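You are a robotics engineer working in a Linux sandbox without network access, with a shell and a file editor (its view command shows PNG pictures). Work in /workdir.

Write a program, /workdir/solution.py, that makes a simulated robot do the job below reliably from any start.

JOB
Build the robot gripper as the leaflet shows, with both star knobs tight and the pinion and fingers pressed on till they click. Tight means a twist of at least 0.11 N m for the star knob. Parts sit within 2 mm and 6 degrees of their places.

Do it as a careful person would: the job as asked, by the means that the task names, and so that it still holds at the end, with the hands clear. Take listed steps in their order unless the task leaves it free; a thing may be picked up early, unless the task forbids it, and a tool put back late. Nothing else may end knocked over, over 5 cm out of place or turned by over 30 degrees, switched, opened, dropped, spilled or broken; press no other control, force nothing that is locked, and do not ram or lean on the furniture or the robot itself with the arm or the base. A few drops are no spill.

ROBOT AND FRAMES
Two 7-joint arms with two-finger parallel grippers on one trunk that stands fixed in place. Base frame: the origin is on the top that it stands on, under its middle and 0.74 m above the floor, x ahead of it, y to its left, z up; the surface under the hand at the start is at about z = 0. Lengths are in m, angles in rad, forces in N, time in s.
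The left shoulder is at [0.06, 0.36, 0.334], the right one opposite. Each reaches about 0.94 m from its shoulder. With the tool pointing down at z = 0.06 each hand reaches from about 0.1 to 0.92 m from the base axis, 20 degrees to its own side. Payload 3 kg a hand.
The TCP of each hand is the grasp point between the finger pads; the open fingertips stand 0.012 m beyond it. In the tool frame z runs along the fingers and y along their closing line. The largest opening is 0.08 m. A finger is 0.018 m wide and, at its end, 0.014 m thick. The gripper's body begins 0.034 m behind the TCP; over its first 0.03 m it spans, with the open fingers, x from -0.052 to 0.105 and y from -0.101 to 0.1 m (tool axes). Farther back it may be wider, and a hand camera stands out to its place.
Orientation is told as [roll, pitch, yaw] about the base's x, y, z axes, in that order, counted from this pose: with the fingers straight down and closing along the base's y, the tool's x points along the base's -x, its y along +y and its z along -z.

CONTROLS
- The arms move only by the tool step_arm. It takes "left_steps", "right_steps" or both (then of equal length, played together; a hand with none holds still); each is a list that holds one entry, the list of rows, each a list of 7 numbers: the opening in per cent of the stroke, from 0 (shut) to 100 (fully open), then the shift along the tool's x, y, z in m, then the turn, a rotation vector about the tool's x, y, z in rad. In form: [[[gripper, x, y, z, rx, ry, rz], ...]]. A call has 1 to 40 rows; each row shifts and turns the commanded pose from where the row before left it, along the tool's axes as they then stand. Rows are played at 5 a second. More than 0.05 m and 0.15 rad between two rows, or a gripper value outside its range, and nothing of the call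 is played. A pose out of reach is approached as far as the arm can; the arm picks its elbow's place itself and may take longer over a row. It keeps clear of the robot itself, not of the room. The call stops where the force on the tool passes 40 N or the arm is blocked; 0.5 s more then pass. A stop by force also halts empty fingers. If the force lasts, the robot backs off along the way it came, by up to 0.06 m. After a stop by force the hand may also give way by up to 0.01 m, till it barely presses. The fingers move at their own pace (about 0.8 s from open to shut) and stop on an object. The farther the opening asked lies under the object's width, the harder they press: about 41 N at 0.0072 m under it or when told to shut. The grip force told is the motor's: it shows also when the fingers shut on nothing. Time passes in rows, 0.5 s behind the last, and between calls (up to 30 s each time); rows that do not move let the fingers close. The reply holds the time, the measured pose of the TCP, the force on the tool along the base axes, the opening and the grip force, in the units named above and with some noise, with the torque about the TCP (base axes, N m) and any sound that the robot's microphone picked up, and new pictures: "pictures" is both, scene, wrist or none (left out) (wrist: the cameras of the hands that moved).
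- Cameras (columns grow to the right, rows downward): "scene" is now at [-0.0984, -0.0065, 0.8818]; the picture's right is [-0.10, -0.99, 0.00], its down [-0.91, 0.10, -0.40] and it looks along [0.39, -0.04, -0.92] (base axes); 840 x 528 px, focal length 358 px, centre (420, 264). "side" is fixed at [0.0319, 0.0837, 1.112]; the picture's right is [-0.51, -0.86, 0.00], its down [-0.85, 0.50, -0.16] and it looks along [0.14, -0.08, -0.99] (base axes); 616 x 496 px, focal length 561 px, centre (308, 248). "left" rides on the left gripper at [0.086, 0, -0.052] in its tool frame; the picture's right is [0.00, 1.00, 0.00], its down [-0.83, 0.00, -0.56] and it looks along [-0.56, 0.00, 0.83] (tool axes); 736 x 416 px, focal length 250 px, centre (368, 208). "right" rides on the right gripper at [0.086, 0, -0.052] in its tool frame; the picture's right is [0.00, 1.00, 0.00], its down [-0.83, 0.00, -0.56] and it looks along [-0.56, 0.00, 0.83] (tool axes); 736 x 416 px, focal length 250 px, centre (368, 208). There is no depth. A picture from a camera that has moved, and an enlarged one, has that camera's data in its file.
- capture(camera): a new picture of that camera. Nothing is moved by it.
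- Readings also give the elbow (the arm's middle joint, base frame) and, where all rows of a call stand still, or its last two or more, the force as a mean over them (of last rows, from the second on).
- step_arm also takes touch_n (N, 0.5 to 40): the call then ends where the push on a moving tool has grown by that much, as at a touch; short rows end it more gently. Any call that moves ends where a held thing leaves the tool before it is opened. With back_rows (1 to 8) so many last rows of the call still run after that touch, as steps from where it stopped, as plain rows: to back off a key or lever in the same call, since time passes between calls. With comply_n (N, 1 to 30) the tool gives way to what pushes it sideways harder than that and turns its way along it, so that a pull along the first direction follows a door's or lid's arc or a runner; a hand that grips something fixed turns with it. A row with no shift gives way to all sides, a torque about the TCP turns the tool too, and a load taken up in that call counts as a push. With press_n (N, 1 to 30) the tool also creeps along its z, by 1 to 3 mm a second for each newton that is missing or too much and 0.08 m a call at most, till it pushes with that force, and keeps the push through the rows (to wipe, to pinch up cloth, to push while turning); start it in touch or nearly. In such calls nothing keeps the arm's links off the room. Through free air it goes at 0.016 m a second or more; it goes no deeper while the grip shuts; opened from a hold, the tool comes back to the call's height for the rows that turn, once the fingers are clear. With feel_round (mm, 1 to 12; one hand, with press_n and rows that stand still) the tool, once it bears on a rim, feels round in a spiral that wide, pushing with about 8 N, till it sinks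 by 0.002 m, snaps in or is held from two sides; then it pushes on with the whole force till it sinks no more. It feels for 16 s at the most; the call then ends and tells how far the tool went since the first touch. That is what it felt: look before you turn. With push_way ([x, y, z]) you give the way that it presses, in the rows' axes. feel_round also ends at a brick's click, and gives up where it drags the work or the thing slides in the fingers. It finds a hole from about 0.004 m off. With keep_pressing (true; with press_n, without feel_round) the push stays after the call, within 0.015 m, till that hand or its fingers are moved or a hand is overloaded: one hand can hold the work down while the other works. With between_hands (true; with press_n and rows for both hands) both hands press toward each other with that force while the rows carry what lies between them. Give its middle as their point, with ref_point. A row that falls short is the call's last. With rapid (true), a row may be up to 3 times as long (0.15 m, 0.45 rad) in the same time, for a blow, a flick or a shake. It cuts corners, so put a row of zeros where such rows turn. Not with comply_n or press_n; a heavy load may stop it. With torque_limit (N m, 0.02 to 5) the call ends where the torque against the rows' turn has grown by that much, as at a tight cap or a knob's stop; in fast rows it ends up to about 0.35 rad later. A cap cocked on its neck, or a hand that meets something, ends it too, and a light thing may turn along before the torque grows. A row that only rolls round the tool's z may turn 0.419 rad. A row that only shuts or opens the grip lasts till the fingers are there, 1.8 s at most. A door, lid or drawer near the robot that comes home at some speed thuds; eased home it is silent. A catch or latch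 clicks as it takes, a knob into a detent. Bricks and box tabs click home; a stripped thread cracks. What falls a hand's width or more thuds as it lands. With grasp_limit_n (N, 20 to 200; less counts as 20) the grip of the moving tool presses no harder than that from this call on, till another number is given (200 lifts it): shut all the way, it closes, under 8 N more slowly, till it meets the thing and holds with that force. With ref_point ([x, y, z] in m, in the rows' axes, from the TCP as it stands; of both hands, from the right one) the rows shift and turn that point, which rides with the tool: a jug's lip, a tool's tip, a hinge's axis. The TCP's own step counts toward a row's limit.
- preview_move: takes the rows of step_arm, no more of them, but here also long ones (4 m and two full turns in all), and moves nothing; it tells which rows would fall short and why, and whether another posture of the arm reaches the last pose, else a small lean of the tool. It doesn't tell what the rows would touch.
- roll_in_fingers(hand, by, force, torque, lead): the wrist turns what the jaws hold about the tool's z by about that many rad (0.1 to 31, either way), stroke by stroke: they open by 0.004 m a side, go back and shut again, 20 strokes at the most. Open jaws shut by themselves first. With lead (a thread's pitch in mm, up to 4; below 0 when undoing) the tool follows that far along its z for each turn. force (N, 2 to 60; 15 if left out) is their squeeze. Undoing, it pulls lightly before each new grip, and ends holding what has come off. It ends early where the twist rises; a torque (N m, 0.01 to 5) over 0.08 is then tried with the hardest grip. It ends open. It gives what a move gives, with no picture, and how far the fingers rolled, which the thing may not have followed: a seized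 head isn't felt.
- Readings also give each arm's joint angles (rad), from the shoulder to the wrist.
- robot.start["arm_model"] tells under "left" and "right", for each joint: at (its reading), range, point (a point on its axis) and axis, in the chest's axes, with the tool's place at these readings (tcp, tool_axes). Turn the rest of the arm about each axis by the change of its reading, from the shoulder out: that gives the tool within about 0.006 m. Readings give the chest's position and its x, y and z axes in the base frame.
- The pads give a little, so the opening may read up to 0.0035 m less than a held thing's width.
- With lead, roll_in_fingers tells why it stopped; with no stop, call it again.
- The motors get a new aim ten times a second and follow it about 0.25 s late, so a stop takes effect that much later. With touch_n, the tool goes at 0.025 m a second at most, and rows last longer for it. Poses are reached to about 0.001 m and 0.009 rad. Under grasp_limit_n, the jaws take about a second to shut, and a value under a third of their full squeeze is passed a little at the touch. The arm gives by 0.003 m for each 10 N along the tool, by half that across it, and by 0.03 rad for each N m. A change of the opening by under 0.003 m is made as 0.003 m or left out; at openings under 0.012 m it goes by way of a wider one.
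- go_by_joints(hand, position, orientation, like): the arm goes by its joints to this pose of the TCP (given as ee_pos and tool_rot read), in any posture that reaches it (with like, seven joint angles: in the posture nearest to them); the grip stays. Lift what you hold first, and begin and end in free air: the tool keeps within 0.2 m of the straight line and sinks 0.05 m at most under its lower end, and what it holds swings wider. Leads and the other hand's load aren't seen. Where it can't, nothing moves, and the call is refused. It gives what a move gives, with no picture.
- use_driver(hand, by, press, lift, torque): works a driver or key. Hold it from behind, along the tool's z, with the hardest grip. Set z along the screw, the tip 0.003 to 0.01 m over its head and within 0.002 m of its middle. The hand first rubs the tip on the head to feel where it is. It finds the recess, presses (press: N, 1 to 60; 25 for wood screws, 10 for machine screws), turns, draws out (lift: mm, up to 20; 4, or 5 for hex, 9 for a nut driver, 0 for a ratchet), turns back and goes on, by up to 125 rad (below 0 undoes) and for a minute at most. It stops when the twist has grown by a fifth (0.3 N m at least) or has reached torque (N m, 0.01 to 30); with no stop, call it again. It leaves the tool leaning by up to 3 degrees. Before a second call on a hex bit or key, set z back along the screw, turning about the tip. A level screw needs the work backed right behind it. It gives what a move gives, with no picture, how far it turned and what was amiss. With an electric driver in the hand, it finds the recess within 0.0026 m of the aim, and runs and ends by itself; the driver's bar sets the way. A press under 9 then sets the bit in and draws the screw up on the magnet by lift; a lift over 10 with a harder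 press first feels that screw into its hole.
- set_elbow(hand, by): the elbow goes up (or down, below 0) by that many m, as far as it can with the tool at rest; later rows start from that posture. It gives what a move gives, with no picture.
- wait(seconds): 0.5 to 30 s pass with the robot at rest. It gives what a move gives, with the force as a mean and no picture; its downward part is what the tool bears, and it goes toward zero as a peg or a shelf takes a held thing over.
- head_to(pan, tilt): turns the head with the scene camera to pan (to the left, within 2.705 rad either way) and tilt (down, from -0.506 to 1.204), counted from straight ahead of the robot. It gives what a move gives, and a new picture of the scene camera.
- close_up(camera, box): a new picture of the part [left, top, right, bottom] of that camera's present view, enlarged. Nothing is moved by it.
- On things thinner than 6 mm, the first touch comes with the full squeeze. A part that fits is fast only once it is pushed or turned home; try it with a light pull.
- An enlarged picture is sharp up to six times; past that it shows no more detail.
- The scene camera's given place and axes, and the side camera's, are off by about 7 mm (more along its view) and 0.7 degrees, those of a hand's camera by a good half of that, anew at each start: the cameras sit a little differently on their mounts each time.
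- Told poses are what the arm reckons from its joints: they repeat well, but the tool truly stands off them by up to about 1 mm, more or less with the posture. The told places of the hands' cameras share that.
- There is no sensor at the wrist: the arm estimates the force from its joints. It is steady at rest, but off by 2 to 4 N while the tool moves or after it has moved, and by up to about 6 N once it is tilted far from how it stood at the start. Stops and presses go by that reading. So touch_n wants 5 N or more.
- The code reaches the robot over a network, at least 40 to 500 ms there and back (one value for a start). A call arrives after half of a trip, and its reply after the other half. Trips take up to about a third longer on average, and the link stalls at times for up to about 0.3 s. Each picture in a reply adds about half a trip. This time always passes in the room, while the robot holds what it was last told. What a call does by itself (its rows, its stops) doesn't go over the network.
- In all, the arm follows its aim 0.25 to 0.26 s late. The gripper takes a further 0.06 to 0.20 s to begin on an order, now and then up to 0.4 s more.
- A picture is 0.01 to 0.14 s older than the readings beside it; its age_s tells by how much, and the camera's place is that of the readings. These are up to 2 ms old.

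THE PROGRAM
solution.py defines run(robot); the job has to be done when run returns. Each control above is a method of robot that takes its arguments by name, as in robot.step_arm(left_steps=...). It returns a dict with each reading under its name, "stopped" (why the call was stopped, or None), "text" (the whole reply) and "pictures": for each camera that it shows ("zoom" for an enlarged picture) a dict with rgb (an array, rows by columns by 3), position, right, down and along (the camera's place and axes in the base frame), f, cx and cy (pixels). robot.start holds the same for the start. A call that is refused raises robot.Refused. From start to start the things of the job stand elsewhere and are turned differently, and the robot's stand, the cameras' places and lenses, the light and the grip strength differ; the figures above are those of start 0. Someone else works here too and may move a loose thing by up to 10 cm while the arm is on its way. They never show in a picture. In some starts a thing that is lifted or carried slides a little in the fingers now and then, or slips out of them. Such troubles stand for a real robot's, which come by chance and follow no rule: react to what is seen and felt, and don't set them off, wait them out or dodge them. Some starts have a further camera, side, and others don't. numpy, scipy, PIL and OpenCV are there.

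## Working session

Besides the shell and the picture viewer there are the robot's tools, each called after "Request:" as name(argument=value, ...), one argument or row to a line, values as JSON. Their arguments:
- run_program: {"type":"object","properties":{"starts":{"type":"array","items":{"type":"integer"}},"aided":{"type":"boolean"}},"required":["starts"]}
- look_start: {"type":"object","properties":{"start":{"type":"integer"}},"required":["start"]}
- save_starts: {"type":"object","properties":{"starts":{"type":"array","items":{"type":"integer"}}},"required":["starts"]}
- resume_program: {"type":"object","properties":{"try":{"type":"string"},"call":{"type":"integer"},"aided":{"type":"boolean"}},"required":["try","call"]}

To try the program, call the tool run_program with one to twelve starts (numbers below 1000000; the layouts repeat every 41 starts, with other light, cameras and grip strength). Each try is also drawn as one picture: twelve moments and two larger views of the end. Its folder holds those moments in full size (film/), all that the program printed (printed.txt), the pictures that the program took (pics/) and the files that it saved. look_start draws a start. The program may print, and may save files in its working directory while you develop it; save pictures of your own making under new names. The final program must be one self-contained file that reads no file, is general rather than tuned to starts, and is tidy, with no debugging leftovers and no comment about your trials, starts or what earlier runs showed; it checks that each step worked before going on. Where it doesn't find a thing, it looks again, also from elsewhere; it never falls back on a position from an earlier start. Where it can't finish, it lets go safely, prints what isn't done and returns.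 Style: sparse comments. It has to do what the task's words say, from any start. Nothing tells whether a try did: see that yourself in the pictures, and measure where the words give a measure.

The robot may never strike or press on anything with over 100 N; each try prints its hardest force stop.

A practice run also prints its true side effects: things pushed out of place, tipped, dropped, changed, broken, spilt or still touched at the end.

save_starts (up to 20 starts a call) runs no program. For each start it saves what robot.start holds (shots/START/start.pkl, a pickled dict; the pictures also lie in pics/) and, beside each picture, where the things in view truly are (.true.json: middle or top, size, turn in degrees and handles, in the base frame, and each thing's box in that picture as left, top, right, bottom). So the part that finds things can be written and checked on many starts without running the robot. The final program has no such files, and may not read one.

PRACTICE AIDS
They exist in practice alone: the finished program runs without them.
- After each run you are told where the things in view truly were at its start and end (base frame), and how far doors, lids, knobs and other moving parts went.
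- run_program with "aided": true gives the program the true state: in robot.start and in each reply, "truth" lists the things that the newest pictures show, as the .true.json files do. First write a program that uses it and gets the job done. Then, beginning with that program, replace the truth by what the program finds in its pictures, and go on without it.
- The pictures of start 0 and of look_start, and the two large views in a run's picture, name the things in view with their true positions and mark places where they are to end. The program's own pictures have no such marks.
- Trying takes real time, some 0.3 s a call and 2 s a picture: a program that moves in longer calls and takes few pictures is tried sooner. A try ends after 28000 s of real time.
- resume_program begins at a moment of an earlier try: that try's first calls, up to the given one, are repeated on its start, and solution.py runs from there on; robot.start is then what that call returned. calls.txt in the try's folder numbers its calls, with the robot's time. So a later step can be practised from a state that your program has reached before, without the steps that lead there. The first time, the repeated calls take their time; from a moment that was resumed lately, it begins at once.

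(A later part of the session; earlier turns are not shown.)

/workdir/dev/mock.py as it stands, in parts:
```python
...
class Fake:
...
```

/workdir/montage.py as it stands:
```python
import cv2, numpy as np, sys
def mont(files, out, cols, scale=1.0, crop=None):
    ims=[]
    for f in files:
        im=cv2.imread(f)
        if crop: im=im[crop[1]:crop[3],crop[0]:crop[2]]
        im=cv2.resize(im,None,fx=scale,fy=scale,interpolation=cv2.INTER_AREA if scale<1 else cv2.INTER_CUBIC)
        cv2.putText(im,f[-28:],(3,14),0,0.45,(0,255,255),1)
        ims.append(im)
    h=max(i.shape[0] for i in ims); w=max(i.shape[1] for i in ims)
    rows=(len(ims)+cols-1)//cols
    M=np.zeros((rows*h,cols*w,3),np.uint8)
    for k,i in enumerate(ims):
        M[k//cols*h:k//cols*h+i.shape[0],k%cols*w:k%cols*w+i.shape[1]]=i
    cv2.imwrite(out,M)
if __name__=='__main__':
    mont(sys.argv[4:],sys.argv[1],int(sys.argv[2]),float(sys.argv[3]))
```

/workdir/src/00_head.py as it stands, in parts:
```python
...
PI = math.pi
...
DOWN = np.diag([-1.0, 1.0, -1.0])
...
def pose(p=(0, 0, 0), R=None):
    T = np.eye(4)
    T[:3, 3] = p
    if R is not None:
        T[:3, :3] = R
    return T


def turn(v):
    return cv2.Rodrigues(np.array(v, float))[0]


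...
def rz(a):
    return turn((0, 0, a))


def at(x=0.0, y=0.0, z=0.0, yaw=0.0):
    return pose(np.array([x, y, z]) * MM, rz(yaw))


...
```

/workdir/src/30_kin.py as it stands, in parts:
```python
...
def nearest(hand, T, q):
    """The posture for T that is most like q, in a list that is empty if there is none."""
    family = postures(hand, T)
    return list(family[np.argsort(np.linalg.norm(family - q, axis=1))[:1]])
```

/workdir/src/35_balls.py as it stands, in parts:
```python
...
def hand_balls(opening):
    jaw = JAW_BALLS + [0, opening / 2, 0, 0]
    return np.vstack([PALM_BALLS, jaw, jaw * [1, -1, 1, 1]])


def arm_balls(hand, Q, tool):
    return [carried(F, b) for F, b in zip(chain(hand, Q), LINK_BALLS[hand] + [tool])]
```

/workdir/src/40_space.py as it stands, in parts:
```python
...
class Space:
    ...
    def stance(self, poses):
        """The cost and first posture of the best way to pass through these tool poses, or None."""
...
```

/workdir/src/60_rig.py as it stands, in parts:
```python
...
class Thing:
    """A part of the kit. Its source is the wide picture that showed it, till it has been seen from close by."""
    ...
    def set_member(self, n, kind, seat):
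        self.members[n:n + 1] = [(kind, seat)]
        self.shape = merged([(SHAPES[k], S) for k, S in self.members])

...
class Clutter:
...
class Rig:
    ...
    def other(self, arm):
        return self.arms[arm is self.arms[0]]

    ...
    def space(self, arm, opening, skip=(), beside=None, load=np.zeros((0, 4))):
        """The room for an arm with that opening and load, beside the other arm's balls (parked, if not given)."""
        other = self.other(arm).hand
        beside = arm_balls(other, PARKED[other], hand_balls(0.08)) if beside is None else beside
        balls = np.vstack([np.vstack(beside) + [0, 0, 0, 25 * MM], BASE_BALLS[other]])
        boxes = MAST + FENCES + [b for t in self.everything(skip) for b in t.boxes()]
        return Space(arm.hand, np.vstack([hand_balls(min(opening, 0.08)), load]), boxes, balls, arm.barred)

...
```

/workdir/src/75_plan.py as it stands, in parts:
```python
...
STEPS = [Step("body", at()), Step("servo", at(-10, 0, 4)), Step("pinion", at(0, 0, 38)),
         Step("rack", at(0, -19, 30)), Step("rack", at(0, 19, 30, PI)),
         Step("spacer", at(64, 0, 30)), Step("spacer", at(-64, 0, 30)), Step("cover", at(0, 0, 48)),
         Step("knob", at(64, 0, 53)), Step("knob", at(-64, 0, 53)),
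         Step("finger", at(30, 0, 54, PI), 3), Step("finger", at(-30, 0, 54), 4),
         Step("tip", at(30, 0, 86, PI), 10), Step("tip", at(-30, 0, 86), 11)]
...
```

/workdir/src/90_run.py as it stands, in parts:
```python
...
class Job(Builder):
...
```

```bash
cd /workdir && grep "follow\|advance\|member knob" runs/028_start9/log.txt | sed 's/ 0\.  */ 0 /g; s/  */ /g' | awk '/follow/{f=$0} /member/{m=$5} /advance/{print f, "| q", m, "adv", $(NF-1), $NF}' | sed 's/\] \[[^]]*\] 0.01/] w/' | cut -c1-200 | sed -n '26,100p'; ls runs/028_start9 | grep member_knob.jpg | sed -n '30,36p'
```

```text
[305 t515] follow 0.43 [ 0.5 -0.1 0 0. 0 -1.5] tcp [ 0.3 -0.2 18.1] q7 -0.25 [-2. -1.1 12.5] w86 [(0.03, -86.0), (0.06, -90.0)] | q 0.39 adv 0.3 0.287
[307 t518] follow 0.33 [-0.6 0.4 0 0. 0 6.6] tcp [ 0.8 -0.8 18. ] q7 0.01 [-3.3 -0.6 12.9] w86 [(0.03, -86.0), (0.06, -107.0)] | q 0.37 adv 0.3 0.334
[309 t520] follow 0.31 [ 0.5 -0.3 0 0. 0 -5.9] tcp [ 0.2 -0.4 17.9] q7 0.28 [-4.5 -3.4 9.2] w86 [(0.03, -86.0), (0.06, -124.0)] | q 0.44 adv 0.3 0.235
[311 t523] follow 0.31 [-1.1 0 0. 0 0. 12.7] tcp [ 1.2 -0.5 17.9] q7 0.53 [-0.1 2.7 13.1] w86 [(0.03, -86.0), (0.06, -141.0)] | q 0.21 adv 0.3 0.083
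[313 t527] follow 0.29 [-0. 0.2 0 0. 0 -9.6] tcp [ 1.5 -0.6 16.1] q7 0.69 [-0.5 3.2 18.1] w86 [(0.03, -86.0), (0.06, -148.0)] | q 0.22 adv 0.18 0.131
[315 t530] follow 0.36 [ 1.2 -0.2 0 0. 0 -2.1] tcp [ 0.1 0.1 14.1] q7 0.84 [-2.1 1.3 19.7] w86 [(0.03, -86.0), (0.06, -157.0)] | q 0.48 adv 0.18 0.38
[317 t533] follow 0.33 [0.3 0.5 0 0. 0 0.2] tcp [-0.2 -0.4 13.4] q7 1.0 [-2.1 0.8 19.5] w86 [(0.03, -86.0), (0.06, -167.0)] | q 0.38 adv 0.18 0.184
[325 t545] follow 0.35 [ 0.8 -0.5 0 0. 0 -2.5] tcp [-0.7 -0.5 17.3] q7 -1.8 [-0.1 -1.5 0.5] w86 [(0.03, -86.0), (0.06, -166.0)] | q 0.39 adv 0 -0.026
[327 t548] follow 0.28 [ 0 0.3 0 0. 0 -24.6] tcp [-0.1 -0.3 15.8] q7 -1.65 [-3.5 2.3 19.2] w86 [(0.031, -86.0), (0.06, -175.0)] | q 0.36 adv 0.18 0.078
[329 t551] follow 0.28 [ 1. 0.6 0 0. 0 27.8] tcp [-0.6 -0.6 14.7] q7 -1.5 [-0.6 1.4 20.4] w86 [(0.031, -86.0), (0.06, 176.0)] | q 0.34 adv 0.18 0.2
[331 t555] follow 0.33 [-0.4 -0.2 0 0. 0 -2.9] tcp [-0.9 -0.1 13.6] q7 -1.34 [-0.7 2. 19.2] w86 [(0.03, -86.0), (0.06, 166.0)] | q 0.43 adv 0.18 0.172
[339 t566] follow 0.33 [-0.7 0.1 0 0. 0 1.5] tcp [ 0.1 0.7 19.2] q7 -2.35 [-0.4 -2.9 0.1] w86 [(0.03, -86.0), (0.06, 165.0)] | q 0.4 adv 0 -0.034
[341 t568] follow 0.29 [ 0.2 -0.1 0 0. 0 -5.5] tcp [ 0.3 1. 16.7] q7 -2.2 [-4.7 3.2 20.5] w86 [(0.03, -86.0), (0.06, 153.0)] | q 0.26 adv 0.18 0.169
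[343 t572] follow 0.35 [ 0.2 -0.2 0 0. 0 -0.4] tcp [ 0.1 1.2 15.7] q7 -2.05 [-0.7 2.8 18.6] w86 [(0.03, -86.0), (0.06, 141.0)] | q 0.4 adv 0.18 0.249
[345 t575] follow 0.26 [-0.1 0.8 0 0. 0 5.8] tcp [ 0.6 0.6 13.8] q7 -1.9 [ 0.2 0.7 17.9] w86 [(0.03, -86.0), (0.06, 130.0)] | q 0.27 adv 0.18 0.154
[353 t586] follow 0.36 [ 1. -0.5 0 0. 0 -10.9] tcp [-0.1 0.3 18.8] q7 -1.85 [-0.7 -1.2 0.8] w86 [(0.03, -87.0), (0.06, 130.0)] | q 0.44 adv 0 0.02
[355 t588] follow 0.32 [-0.7 -0.1 0 0. 0 -5.9] tcp [ 1.3 0.9 17.2] q7 -1.7 [-3.8 1.7 18.3] w86 [(0.03, -87.0), (0.06, 119.0)] | q 0.29 adv 0.18 0.016
[357 t592] follow 0.33 [1.6 0.1 0 0. 0 2.7] tcp [-0.3 1.1 15.6] q7 -1.54 [-3. 0.4 17.1] w86 [(0.03, -87.0), (0.06, 108.0)] | q 0.3 adv 0.18 0.307
[359 t595] follow 0.38 [-1.9 -0.1 0 0. 0 -0.7] tcp [ 2. 1.3 14.3] q7 -1.4 [-0.6 0.2 20.4] w86 [(0.03, -87.0), (0.06, 97.0)] | q 0.29 adv 0.18 0.199
[361 t598] follow 0.32 [0. 0.3 0 0. 0 3.3] tcp [ 2.4 0.6 13.5] q7 -1.24 [-3.3 1.3 18.4] w86 [(0.03, -87.0), (0.06, 86.0)] | q 0.28 adv 0.18 0.12
[369 t609] follow 0.35 [ 0.6 -0.1 0 0. 0 1.8] tcp [-0. 0.6 18.6] q7 -2.08 [ 0.2 -0.6 1.2] w83 [(0.03, -87.0), (0.06, 86.0)] | q 0.43 adv 0 0.003
[371 t612] follow 0.29 [-0. 0.2 0 0. 0 -2.4] tcp [ 0.5 0.8 17.8] q7 -1.92 [-2.7 2.4 18.8] w83 [(0.03, -87.0), (0.06, 77.0)] | q 0.32 adv 0.18 0.089
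[373 t615] follow 0.34 [-0. -0.2 0 0. 0 1.4] tcp [ 0.6 1.3 15.9] q7 -1.77 [-2. 1.9 20.1] w83 [(0.03, -87.0), (0.06, 69.0)] | q 0.43 adv 0.18 0.193
[375 t619] follow 0.36 [ 0 -0.1 0 0. 0 -0. ] tcp [ 1.1 1.4 14.4] q7 -1.62 [-1.6 0.3 18.7] w83 [(0.03, -87.0), (0.06, 60.0)] | q 0.37 adv 0.18 0.157
[377 t622] follow 0.34 [2. 0.7 0 0. 0 3.3] tcp [-0.3 0.7 13.2] q7 -1.47 [-1.5 0.6 22.9] w83 [(0.03, -87.0), (0.06, 50.0)] | q 0.33 adv 0.18 0.226
[385 t634] follow 0.35 [ 1.4 0.6 0 0. 0 19.4] tcp [-0.4 0.8 17.8] q7 -2.44 [-0.1 -0.6 0.3] w86 [(0.03, -87.0), (0.06, 51.0)] | q 0.42 adv 0 -0.036
[387 t636] follow 0.28 [ 0.2 0.2 0 0. 0 -0. ] tcp [-0. 1. 15.6] q7 -2.28 [-3.2 3.2 20.3] w86 [(0.03, -87.0), (0.06, 44.0)] | q 0.36 adv 0.18 0.111
[389 t639] follow 0.34 [ 0.3 -0.1 0 0. 0 -1.2] tcp [-0.3 1.6 14.7] q7 -2.13 [-3.4 2.2 20.1] w86 [(0.03, -87.0), (0.06, 34.0)] | q 0.37 adv 0.18 0.174
[391 t643] follow 0.36 [-0.3 -0.1 0 0. 0 -0.1] tcp [ 0.3 1.4 13.1] q7 -1.98 [-1.2 1.4 20. ] w86 [(0.03, -87.0), (0.06, 24.0)] | q 0.4 adv 0.18 0.185
[399 t653] follow 0.36 [-0.1 -0.1 0 0. 0 -0.4] tcp [-0.1 0.8 18.3] q7 -2.08 [-1.1 -2.4 0.9] w86 [(0.03, -87.0), (0.06, 24.0)] | q 0.37 adv 0 0.008
[401 t656] follow 0.35 [ 0 0. 0 0. 0 -2.1] tcp [ 0.9 1.6 16.5] q7 -1.92 [-3.9 1.7 19.8] w86 [(0.03, -87.0), (0.06, 17.0)] | q 0.35 adv 0.18 0.08
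[403 t659] follow 0.38 [0. 0.2 0 0. 0 3.5] tcp [ 0.8 1.6 14.8] q7 -1.78 [-0.8 0.2 19.6] w86 [(0.03, -87.0), (0.06, 9.0)] | q 0.44 adv 0.18 0.171
[405 t662] follow 0.36 [-0.1 0.4 0 0. 0 1.6] tcp [ 1.4 1.3 13.1] q7 -1.62 [-0.7 0.8 19.3] w86 [(0.03, -87.0), (0.06, 0.0)] | q 0.36 adv 0.18 0.146
[413 t672] follow 0.37 [ 0.7 -0.1 0 0. 0 -6.4] tcp [-0. 0.6 18.5] q7 -1.75 [ 0.7 -1.6 0.3] w86 [(0.03, -88.0), (0.06, 0.0)] | q 0.43 adv 0 0.063
[415 t675] follow 0.36 [-0.1 0.1 0 0. 0 -0.2] tcp [ 0.9 1.1 15.9] q7 -1.6 [-2.6 1.2 18.2] w86 [(0.03, -88.0), (0.06, -4.0)] | q 0.39 adv 0.18 0.017
[417 t678] follow 0.41 [ 0 0. 0 0. 0 -1.8] tcp [ 1.3 0.9 13.7] q7 -1.45 [-1.2 1.4 18.4] w86 [(0.03, -88.0), (0.06, -11.0)] | q 0.38 adv 0.18 0.139
[425 t690] follow 0.35 [ 2. 0.4 0 0. 0 16.1] tcp [-0.3 1.4 16.9] q7 -2.52 [-0.3 -1.3 -0.7] w86 [(0.03, -87.0), (0.06, -11.0)] | q 0.39 adv 0 0.076
[427 t692] follow 0.36 [ 0.3 -0. 0 0. 0 -3.5] tcp [-0.2 1.5 15.3] q7 -2.37 [-3.2 1.5 20.1] w86 [(0.03, -87.0), (0.06, -20.0)] | q 0.33 adv 0.18 0.149
[429 t695] follow 0.31 [0.1 0.2 0 0. 0 0.8] tcp [-0.1 1.4 13.6] q7 -2.22 [-1.2 2.7 17.3] w86 [(0.03, -87.0), (0.06, -29.0)] | q 0.38 adv 0.18 0.17
[437 t706] follow 0.37 [ 0.3 -0.5 0 0. 0 -5.7] tcp [-0. 1.7 18.5] q7 -2.19 [-1.8 -0.8 -0.1] w86 [(0.03, -88.0), (0.06, -29.0)] | q 0.43 adv 0 0.014
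[439 t709] follow 0.35 [-0. 0 0. 0 0. -6.1] tcp [ 0.6 1.9 15.7] q7 -2.05 [-4.5 2.9 19.9] w86 [(0.03, -88.0), (0.06, -37.0)] | q 0.33 adv 0.18 0.093
[441 t712] follow 0.36 [ 0.4 0.3 0 0. 0 -0.6] tcp [ 0.6 2. 13.5] q7 -1.89 [-1.5 0.9 15.9] w86 [(0.03, -88.0), (0.059, -44.0)] | q 0.37 adv 0.18 0.131
[449 t723] follow 0.34 [ 1.4 -0.4 0 0. 0 -8.9] tcp [-0.1 0.9 18.2] q7 -1.99 [-0.8 -1.1 0.3] w86 [(0.03, -89.0), (0.06, -44.0)] | q 0.39 adv 0 0.043
[451 t725] follow 0.37 [ 0.2 0.2 0 0. 0 -4.3] tcp [ 0.2 1. 16.7] q7 -1.84 [-4.4 2.1 17.5] w86 [(0.03, -89.0), (0.059, -51.0)] | q 0.42 adv 0.18 0.089
[453 t729] follow 0.38 [ 0.1 0 0. 0 0. -2.9] tcp [ 0.5 1.1 14. ] q7 -1.69 [ 0 1.4 17.5] w86 [(0.03, -89.0), (0.059, -54.0)] | q 0.47 adv 0.18 0.04
[461 t740] follow 0.36 [ 0.1 -0.2 0 0. 0 -2.6] tcp [ 0.3 2. 18.4] q7 -1.81 [ 1. -1.8 0.4] w86 [(0.03, -89.0), (0.06, -54.0)] | q 0.43 adv 0 0.021
[463 t743] follow 0.38 [-0. 0.3 0 0. 0 -3.7] tcp [ 1. 1.9 16.1] q7 -1.67 [-0.6 2.5 18.7] w86 [(0.03, -90.0), (0.059, -58.0)] | q 0.43 adv 0.18 0.062
[465 t746] follow 0.4 [ 0.1 -0. 0 0. 0 -2.7] tcp [ 1.5 2. 13. ] q7 -1.53 [-0.1 0.1 18.5] w86 [(0.03, -90.0), (0.059, -59.0)] | q 0.46 adv 0.18 -0.026
[473 t757] follow 0.35 [ 0.4 -0.1 0 0. 0 -3.4] tcp [ 1.3 2.8 18.5] q7 -1.77 [-0.9 -2.6 0.1] w86 [(0.03, -90.0), (0.06, -59.0)] | q 0.4 adv 0 0.074
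[475 t759] follow 0.38 [ 0.1 -0. 0 0. 0 -3.1] tcp [ 2. 3.1 15.4] q7 -1.63 [-2.2 0 17.9] w86 [(0.03, -91.0), (0.059, -62.0)] | q 0.41 adv 0.18 0.024
[477 t762] follow 0.41 [ 0 0.2 0 0. 0 -2. ] tcp [ 3.1 3. 13.1] q7 -1.48 [-3.2 -1. 19. ] w86 [(0.03, -91.0), (0.059, -64.0)] | q 0.42 adv 0.18 -0.007
[485 t774] follow 0.41 [ 2.7 2.1 0 0. 0 32.1] tcp [-0.6 0.4 18.1] q7 -2.57 [-2.3 -0.9 1.5] w83 [(0.03, -89.0), (0.059, -62.0)] | q 0.44 adv 0 -0.011
[487 t776] follow 0.3 [ 0.1 -0.1 0 0. 0 -10.5] tcp [ 0.1 0.9 16. ] q7 -2.42 [-4.4 1.3 17.5] w86 [(0.031, -89.0), (0.06, -64.0)] | q 0.32 adv 0.18 -0.051
[489 t779] follow 0.29 [ 0.8 0.5 0 0. 0 -23.8] tcp [-0.1 1.1 13.1] q7 -2.27 [-1.7 4.4 17.8] w86 [(0.031, -90.0), (0.06, -66.0)] | q 0.44 adv 0.18 0.08
[497 t789] follow 0.41 [0.4 0.2 0 0. 0 3.8] tcp [-0.9 1.8 18.3] q7 -2.55 [-1.4 -2. 1.7] w83 [(0.03, -90.0), (0.059, -66.0)] | q 0.42 adv 0 0.009
[499 t792] follow 0.39 [ 0 -0.2 0 0. 0 -4.5] tcp [-0.7 2.4 15.8] q7 -2.4 [-3.1 1.6 18.6] w86 [(0.03, -90.0), (0.059, -67.0)] | q 0.47 adv 0.18 -0.01
[501 t795] follow 0.38 [ 0.4 -0.1 0 0. 0 -3.7] tcp [-0.7 2.6 13.7] q7 -2.25 [-1.9 2. 20.1] w86 [(0.03, -91.0), (0.059, -70.0)] | q 0.21 adv 0.18 0.12
[509 t806] follow 0.42 [ 0.4 0.1 0 0. 0 10. ] tcp [-0.5 1.6 18.3] q7 -2.49 [-1.6 -1.1 -0.3] w83 [(0.03, -90.0), (0.059, -70.0)] | q 0.41 adv 0 -0.005
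[511 t808] follow 0.42 [ 0.4 0.3 0 0. 0 -2.7] tcp [-0.3 1.6 15.5] q7 -2.34 [-2.1 2.2 16.7] w86 [(0.03, -90.0), (0.059, -71.0)] | q 0.5 adv 0.18 -0.003
[513 t812] follow 0.38 [ 0.8 -0. 0 0. 0 -6.1] tcp [-1.1 1.9 12.9] q7 -2.2 [-2.5 2.3 20.1] w86 [(0.03, -91.0), (0.059, -75.0)] | q 0.24 adv 0.18 -0.061
[521 t822] follow 0.4 [-0. 0.2 0 0. 0 3.3] tcp [-0.5 1.5 17.9] q7 -2.39 [-1.1 -1.4 2. ] w83 [(0.03, -91.0), (0.059, -75.0)] | q 0.37 adv 0 -0.013
[523 t825] follow 0.39 [ 0.2 -0.1 0 0. 0 -6. ] tcp [-0.3 1.8 15.8] q7 -2.25 [-4. 2.2 16.1] w86 [(0.03, -91.0), (0.059, -78.0)] | q 0.41 adv 0.18 0.026
[525 t829] follow 0.42 [ 0.2 0.3 0 0. 0 -3.9] tcp [-0.3 1.8 13. ] q7 -2.1 [-0.8 1.4 19.3] w86 [(0.03, -91.0), (0.059, -83.0)] | q 0.48 adv 0.18 0.086
[533 t839] follow 0.4 [0.5 0.1 0 0. 0 1.4] tcp [-0.4 1.9 17.7] q7 -2.29 [-0.1 -2. 0.8] w83 [(0.03, -91.0), (0.059, -83.0)] | q 0.37 adv 0 0.013
[535 t842] follow 0.4 [ 0.2 -0.1 0 0. 0 -11.8] tcp [-0. 2.3 14.8] q7 -2.14 [-2.1 1.8 17.6] w86 [(0.03, -92.0), (0.059, -84.0)] | q 0.44 adv 0.18 -0.023
[537 t845] follow 0.38 [ 0.2 0.1 0 0. 0 -3. ] tcp [-0.1 2.4 13. ] q7 -2.0 [-1.6 1.8 20.9] w86 [(0.03, -92.0), (0.059, -88.0)] | q 0.42 adv 0.18 0.101
[545 t856] follow 0.39 [ 0.6 -0.2 0 0. 0 0.6] tcp [-0.6 1.5 18.5] q7 -2.2 [-1.8 -1.3 1.6] w83 [(0.03, -92.0), (0.059, -88.0)] | q 0.39 adv 0 0.03
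[547 t858] follow 0.4 [ -0. 0.1 0 0. 0 -10. ] tcp [-0.1 1.5 18.5] q7 -2.06 [-3.1 2.7 19.6] w8 [(0.03, -93.0), (0.059, -97.0)] | q 0.47 adv 0.18 0.118
[549 t862] follow 0.4 [ -0.4 0 0. 0 0. -37.7] tcp [ 0.3 2. 18.7] q7 -1.9 [-3.8 2.8 22.8] w8 [(0.03, -95.0), (0.059, -104.0)] | q 0.39 adv 0.18 0.083
[551 t865] follow 0.44 [ 0 0. 0 0. 0 -14.3] tcp [ 0.9 2.5 18.8] q7 -1.74 [-2.3 2.8 22.6] w83 [(0.03, -96.0), (0.059, -107.0)] | q 0.41 adv 0.18 -0.01
[553 t868] follow 0.43 [ 0.2 0.1 0 0. 0 -14.6] tcp [ 1.1 2.6 18.9] q7 -1.58 [-1.5 -2.2 18. ] w83 [(0.03, -97.0), (0.059, -112.0)] | q 0.48 adv 0.18 0.089
[555 t871] follow 0.44 [-0.4 0.2 0 0. 0 -2.6] tcp [ 2.4 2.4 19.1] q7 -1.42 [-2. -3.8 20.4] w83 [(0.03, -97.0), (0.059, -112.0)] | q 0.45 adv 0.18 0.008
[557 t874] follow 0.44 [ 0.4 0.1 0 0. 0 -0.3] tcp [ 2.3 1.9 19.1] q7 -1.27 [-2.5 -3.3 20.5] w83 [(0.03, -97.0), (0.059, -113.0)] | q 0.49 adv 0.18 -0.001
[680 t1110] follow 0.44 [ 0.3 -1.2 0 0. 0 6.2] tcp [-0.7 0.9 19.1] q7 -2.03 [ 2.9 -0.2 1.4] w86 [(0.03, -97.0), (0.061, 11.0), (0.059, -113.0)] | q 0.4 adv 0 -0.017
[682 t1112] follow 0.35 [-0.3 -0.3 0 0. 0 -2.6] tcp [-0.7 1.2 18.9] q7 -1.76 [-0.6 -4.2 13.4] w86 [(0.03, -97.0), (0.06, -6.0), (0.06, -113.0)] | q 0.34 adv 0.3 0.285
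s0301_member_knob.jpg
s0303_member_knob.jpg
s0305_member_knob.jpg
s0307_member_knob.jpg
s0309_member_knob.jpg
s0311_member_knob.jpg
s0313_member_knob.jpg
```

```bash
cd /workdir && for r in 024_start5 024_start9 024_start25 028_start9; do echo $r; grep -h "  shut " runs/$r/log.txt | awk '{printf "%s %s; ", $4, $5}'; echo; done; python montage.py v/m.png 3 0.6 runs/028_start9/s0309_member_knob.jpg runs/028_start9/s0311_member_knob.jpg runs/028_start9/s0463_member_knob.jpg runs/028_start9/s0477_member_knob.jpg runs/028_start9/s0549_member_knob.jpg runs/028_start9/s0557_member_knob.jpg
```

```text
024_start5
servo 0.0192; servo 0.0192; pinion 0.0251; rack 0.0062; rack 0.0716; rack 0.0062; spacer 0.0112; spacer 0.0109; spacer 0.0109; spacer 0.0112; cover 0.0555; cover 0.0552; knob 0.0186; knob 0.0183; finger 0.013; finger 0.0139; finger 0.013; finger 0.0139; tip 0.0143; tip 0.0201; 
024_start9
servo 0.0194; pinion 0.0252; rack 0.0064; rack 0.0064; spacer 0.011; spacer 0.0113; cover 0.0554; knob 0.0186; knob 0.0186; finger 0.013; finger 0.0139; finger 0.013; finger 0.0139; tip 0.0142; tip 0.0142; 
024_start25
body 0.0559; servo 0.0194; pinion 0.0253; rack 0.0064; rack 0.0065; rack 0.0064; spacer 0.0112; spacer 0.0108; spacer 0.0108; spacer 0.0108; cover 0.0555; cover 0.0552; cover 0.0553; cover 0.0552; knob 0.0184; knob 0.0186; finger 0.0132; finger 0.014; finger 0.0342; finger 0.0132; finger 0.0141; tip 0.0141; tip 0.0141; tip 0.0141; 
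028_start9
knob 0.0186; knob 0.0183; knob 0.0186; 
```

View /workdir/v/m.png

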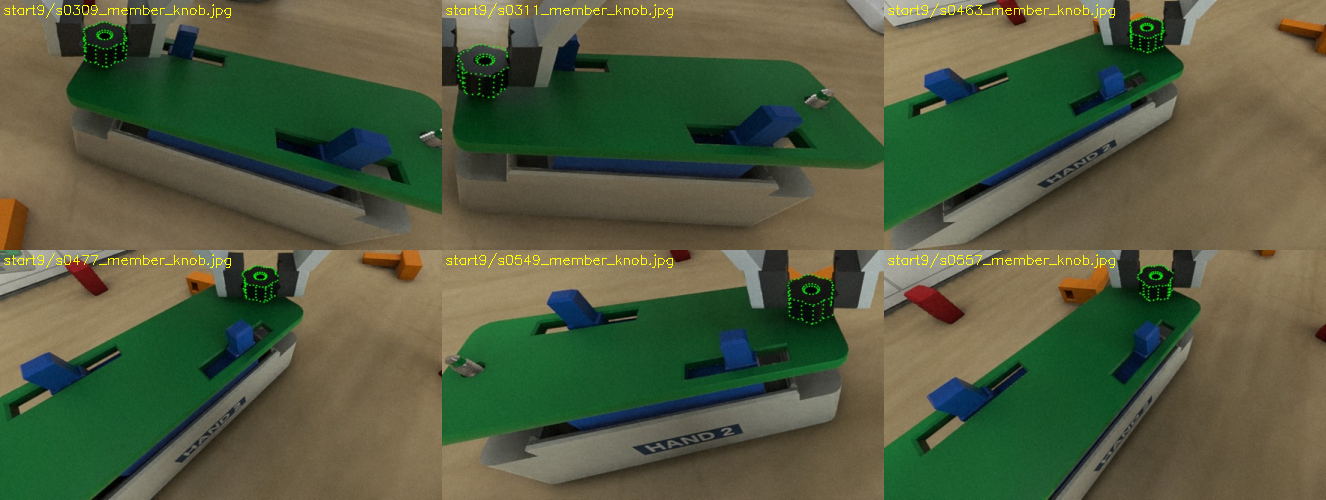

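```bash
cd /workdir/dev && cat diag.py | head -30; cat > t40.py <<'EOF'
from diag import *
job=Job(Fake(9)); job.things=[]; job.bulky=[]; job.clutter=[Clutter(at(660),(0.1,1.0,0.27))]
body=Thing("body",at()); job.body=body; job.things=[body]
for n in range(1,10): body.set_member(n,STEPS[n].kind,STEPS[n].seat)
HOLDS=[at(-66,0,z) @ pose(R=turn((0,-math.radians(tilt),0)) @ rz(side) @ DOWN) for side,tilts,z in ((PI,(45,55,65,75),50),(0,(25,35,45),50)) for tilt in tilts]
def pairs(n,T,half):
    body.T=T; found=[]
    F=T@at(yaw=PI*(STEPS[n].seat[0,3]<0))
    for arm in job.arms:
        holder=job.other(arm)
        sp=job.space(arm,0.027)
        for yaw in (0,0.5,-0.5,PI/2,-PI/2,PI):
            G=F@at(64,0,71,yaw+PI)@pose(R=DOWN)
            st=sp.stance([G@at(yaw=a) for a in np.linspace(-half,half,5)])
            if not st: continue
            q=st[1]; hb=hand_balls(0.027)
            Q=[nearest(arm.hand,G@at(yaw=a),q+np.eye(7)[6]*(a+half))[0] for a in np.linspace(-half,half,5)]
            beside=[b for qq in Q for b in arm_balls(arm.hand,qq,hb)]
            s2=job.space(holder,0.07,(),beside)
            for k,H in enumerate(HOLDS):
                lane=s2.lane(F@H,-0.05*(F@H)[:3,2])
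                if lane: found.append((round(st[0]+lane[0],1),arm.hand[0],round(yaw,1),k))
    return sorted(found)
half=float(sys.argv[1])
for x in (0.22,0.3,0.38,0.46):
  for y in (0,0.12,0.24):
    row=[]
    for a in range(0,180,30):
        T=pose((x,y,0),rz(math.radians(a)))
        r=[pairs(n,T,half) for n in (8,9)]
        row.append(f"{a}:"+"/".join(f"{p[0][0]}{p[0][1]}{p[0][3]}" if p else "-" for p in r))
    print(x,y,"  ".join(row),flush=True)
EOF
(time python t40.py 0.8 > /tmp/a.txt) 2>&1 | grep real & python t40.py 0.3 > /tmp/b.txt; wait; cat /tmp/a.txt; echo; cat /tmp/b.txt
```

```text
from mock import *
import mock
def why(job, arm, thing, G, width):
    sp = job.space(arm, width + 0.012, [thing])
    path = [pose(UP * RISE * k) @ G for k in np.linspace(1, 0, 6)]
    room = sp.tool_room(path).min()
    if room <= MM:
        B = carried(np.array(path), sp.tool)
        best = min([(float((clearance(t.boxes(), B[..., :3]) - B[..., 3]).min()), t.kind) for t in job.everything([thing])]
                   + [(float((clearance(MAST, B[..., :3]) - B[..., 3]).min()), "mast"), (float(ball_gap(B, sp.base).min()), "ownbase"), (float(ball_gap(B, sp.balls).min()), "otherarm"), (float((B[..., 2] - B[..., 3]).min() + 0.002), "floor")])
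        return f"{best[1]}{best[0]*1000:.0f}"
    f = [postures(arm.hand, T, margin=0.05) for T in (path[0], path[-1])]
    if not all(len(x) for x in f): return "reach"
    if not sp.stance([path[0], path[-1]]): return f"armroom{sp.arm_room(f[1]).max()*1000:.0f}"
    return "OK"
def make(s):
    Fake.held = {}; job = Job(Fake(s)); populate(job, s)
    for a in job.arms: job.link.robot.q[a.hand] = PARKED[a.hand].copy()
    job.link.now = job.link.robot.reply(); job.find_body()
    return job
if __name__ == "__main__":
    for s in map(int, sys.argv[1:]):
        job = make(s)
        for t in job.things:
            if t.kind == "body" or not t.upright: continue
            res = {a.hand[0]: [why(job, a, t, lifted(G, max(MM - pad_height(G, g.width), 0)), g.width) for g in FITS[t.kind].grips[:4 if t.kind=="tip" else 1 if t.kind in SPINS else 2] for k in range(0, SPINS.get(t.kind, 1), 2 if SPINS.get(t.kind,1) > 8 else 1) for G in [t.T @ at(yaw=2 * PI * k / SPINS.get(t.kind, 1)) @ g.T]] for a in job.arms}
            if not all("OK" in r for r in res.values()): print(s, t.kind, np.round(t.middle[:2], 2), {k: ("OK" if "OK" in v else sorted(set(v))[:4]) for k, v in res.items()})
real	0m40.970s
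0.22 0 0:-/2.0l2  30:-/0.9l3  60:-/1.6r3  90:2.7l3/2.7r2  120:1.6l3/-  150:0.9r3/-
0.22 0.12 0:-/2.2r2  30:-/1.0r2  60:3.5l4/1.0r3  90:3.1r1/-  120:1.4r3/-  150:0.9r3/-
0.22 0.24 0:-/-  30:-/-  60:6.5l4/1.7r3  90:-/-  120:-/-  150:-/-
0.3 0 0:-/1.2l5  30:2.5l4/1.1r5  60:2.3l4/1.2r2  90:1.6l3/1.6r3  120:1.2l3/2.3r4  150:1.1l5/2.3r4
0.3 0.12 0:3.5r1/1.2r5  30:2.7l5/1.0r5  60:1.5l4/0.9r3  90:2.7l5/1.4r3  120:2.0r2/-  150:-/-
0.3 0.24 0:-/-  30:3.3l1/0.9r5  60:1.6r2/0.9r2  90:2.7l4/1.0r3  120:3.0l3/-  150:-/-
0.38 0 0:2.8r1/-  30:1.3r2/1.7r4  60:1.4l4/1.0r5  90:1.1l4/1.1r4  120:1.0l5/1.4r4  150:1.7l4/1.4l2
0.38 0.12 0:1.6r3/-  30:1.6r2/1.7r4  60:1.0l4/0.9r6  90:1.0l4/1.2r3  120:1.2l4/2.2r5  150:2.1l4/-
0.38 0.24 0:-/4.3r4  30:1.8l2/2.5r4  60:1.2l5/0.9r6  90:1.2l4/1.0r2  120:2.6l1/1.5r3  150:-/-
0.46 0 0:2.5l2/-  30:1.7r2/-  60:1.0l4/-  90:0.9l4/0.9r4  120:-/1.0r4  150:-/1.9l3
0.46 0.12 0:2.4l2/-  30:1.9r2/-  60:1.4l4/-  90:0.8l4/1.1r3  120:-/1.3r4  150:-/-
0.46 0.24 0:2.7l1/-  30:2.5l2/-  60:1.2l5/-  90:0.7l4/1.0r2  120:-/1.6r3  150:-/-

0.22 0 0:-/1.0l1  30:-/0.8l3  60:-/1.6r3  90:2.7l3/2.7r2  120:1.6l3/-  150:0.8r3/-
0.22 0.12 0:-/0.9r1  30:-/0.9r0  60:3.3l4/1.0r3  90:3.3l3/-  120:1.4r3/-  150:0.9r3/-
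0.22 0.24 0:-/-  30:-/-  60:3.4l4/1.7r3  90:5.7l3/-  120:-/-  150:-/-
0.3 0 0:-/1.0l5  30:2.2l0/1.1l6  60:2.3l4/1.2r2  90:1.5l3/1.5r3  120:1.2l3/2.3r4  150:1.1l5/2.2r0
0.3 0.12 0:3.5r1/1.0r5  30:2.7l5/0.9r5  60:1.5l4/0.9r3  90:2.7l5/1.4r3  120:1.2r1/-  150:1.1r6/-
0.3 0.24 0:-/1.7r5  30:3.3l1/0.9r5  60:1.7r2/0.9r1  90:2.2l4/1.0r3  120:2.6l5/-  150:5.0r6/-
0.38 0 0:2.9l5/-  30:1.3r2/1.2r4  60:1.4l4/0.9r0  90:1.1l4/1.1r4  120:0.9l0/1.4r4  150:1.2l4/1.3l2
0.38 0.12 0:1.5l2/2.3l4  30:1.6r2/1.5r4  60:0.8l4/0.9r6  90:0.9l4/1.2r3  120:1.1l4/2.2r5  150:1.5l4/-
0.38 0.24 0:-/2.0r4  30:1.8l2/1.9r4  60:1.2l5/0.8r0  90:1.2l4/1.0r3  120:2.2r2/1.5r3  150:-/-
0.46 0 0:1.6l2/-  30:1.2r2/-  60:0.8l4/-  90:0.9l4/0.9r4  120:-/0.8r4  150:-/1.2l2
0.46 0.12 0:1.4l2/-  30:1.4r2/-  60:0.8l4/-  90:0.7l4/1.1r1  120:-/1.1r4  150:-/1.2l1
0.46 0.24 0:1.6l1/-  30:1.9l2/-  60:0.8l5/-  90:0.7l4/1.0r3  120:-/1.4r3  150:-/2.4l5
```

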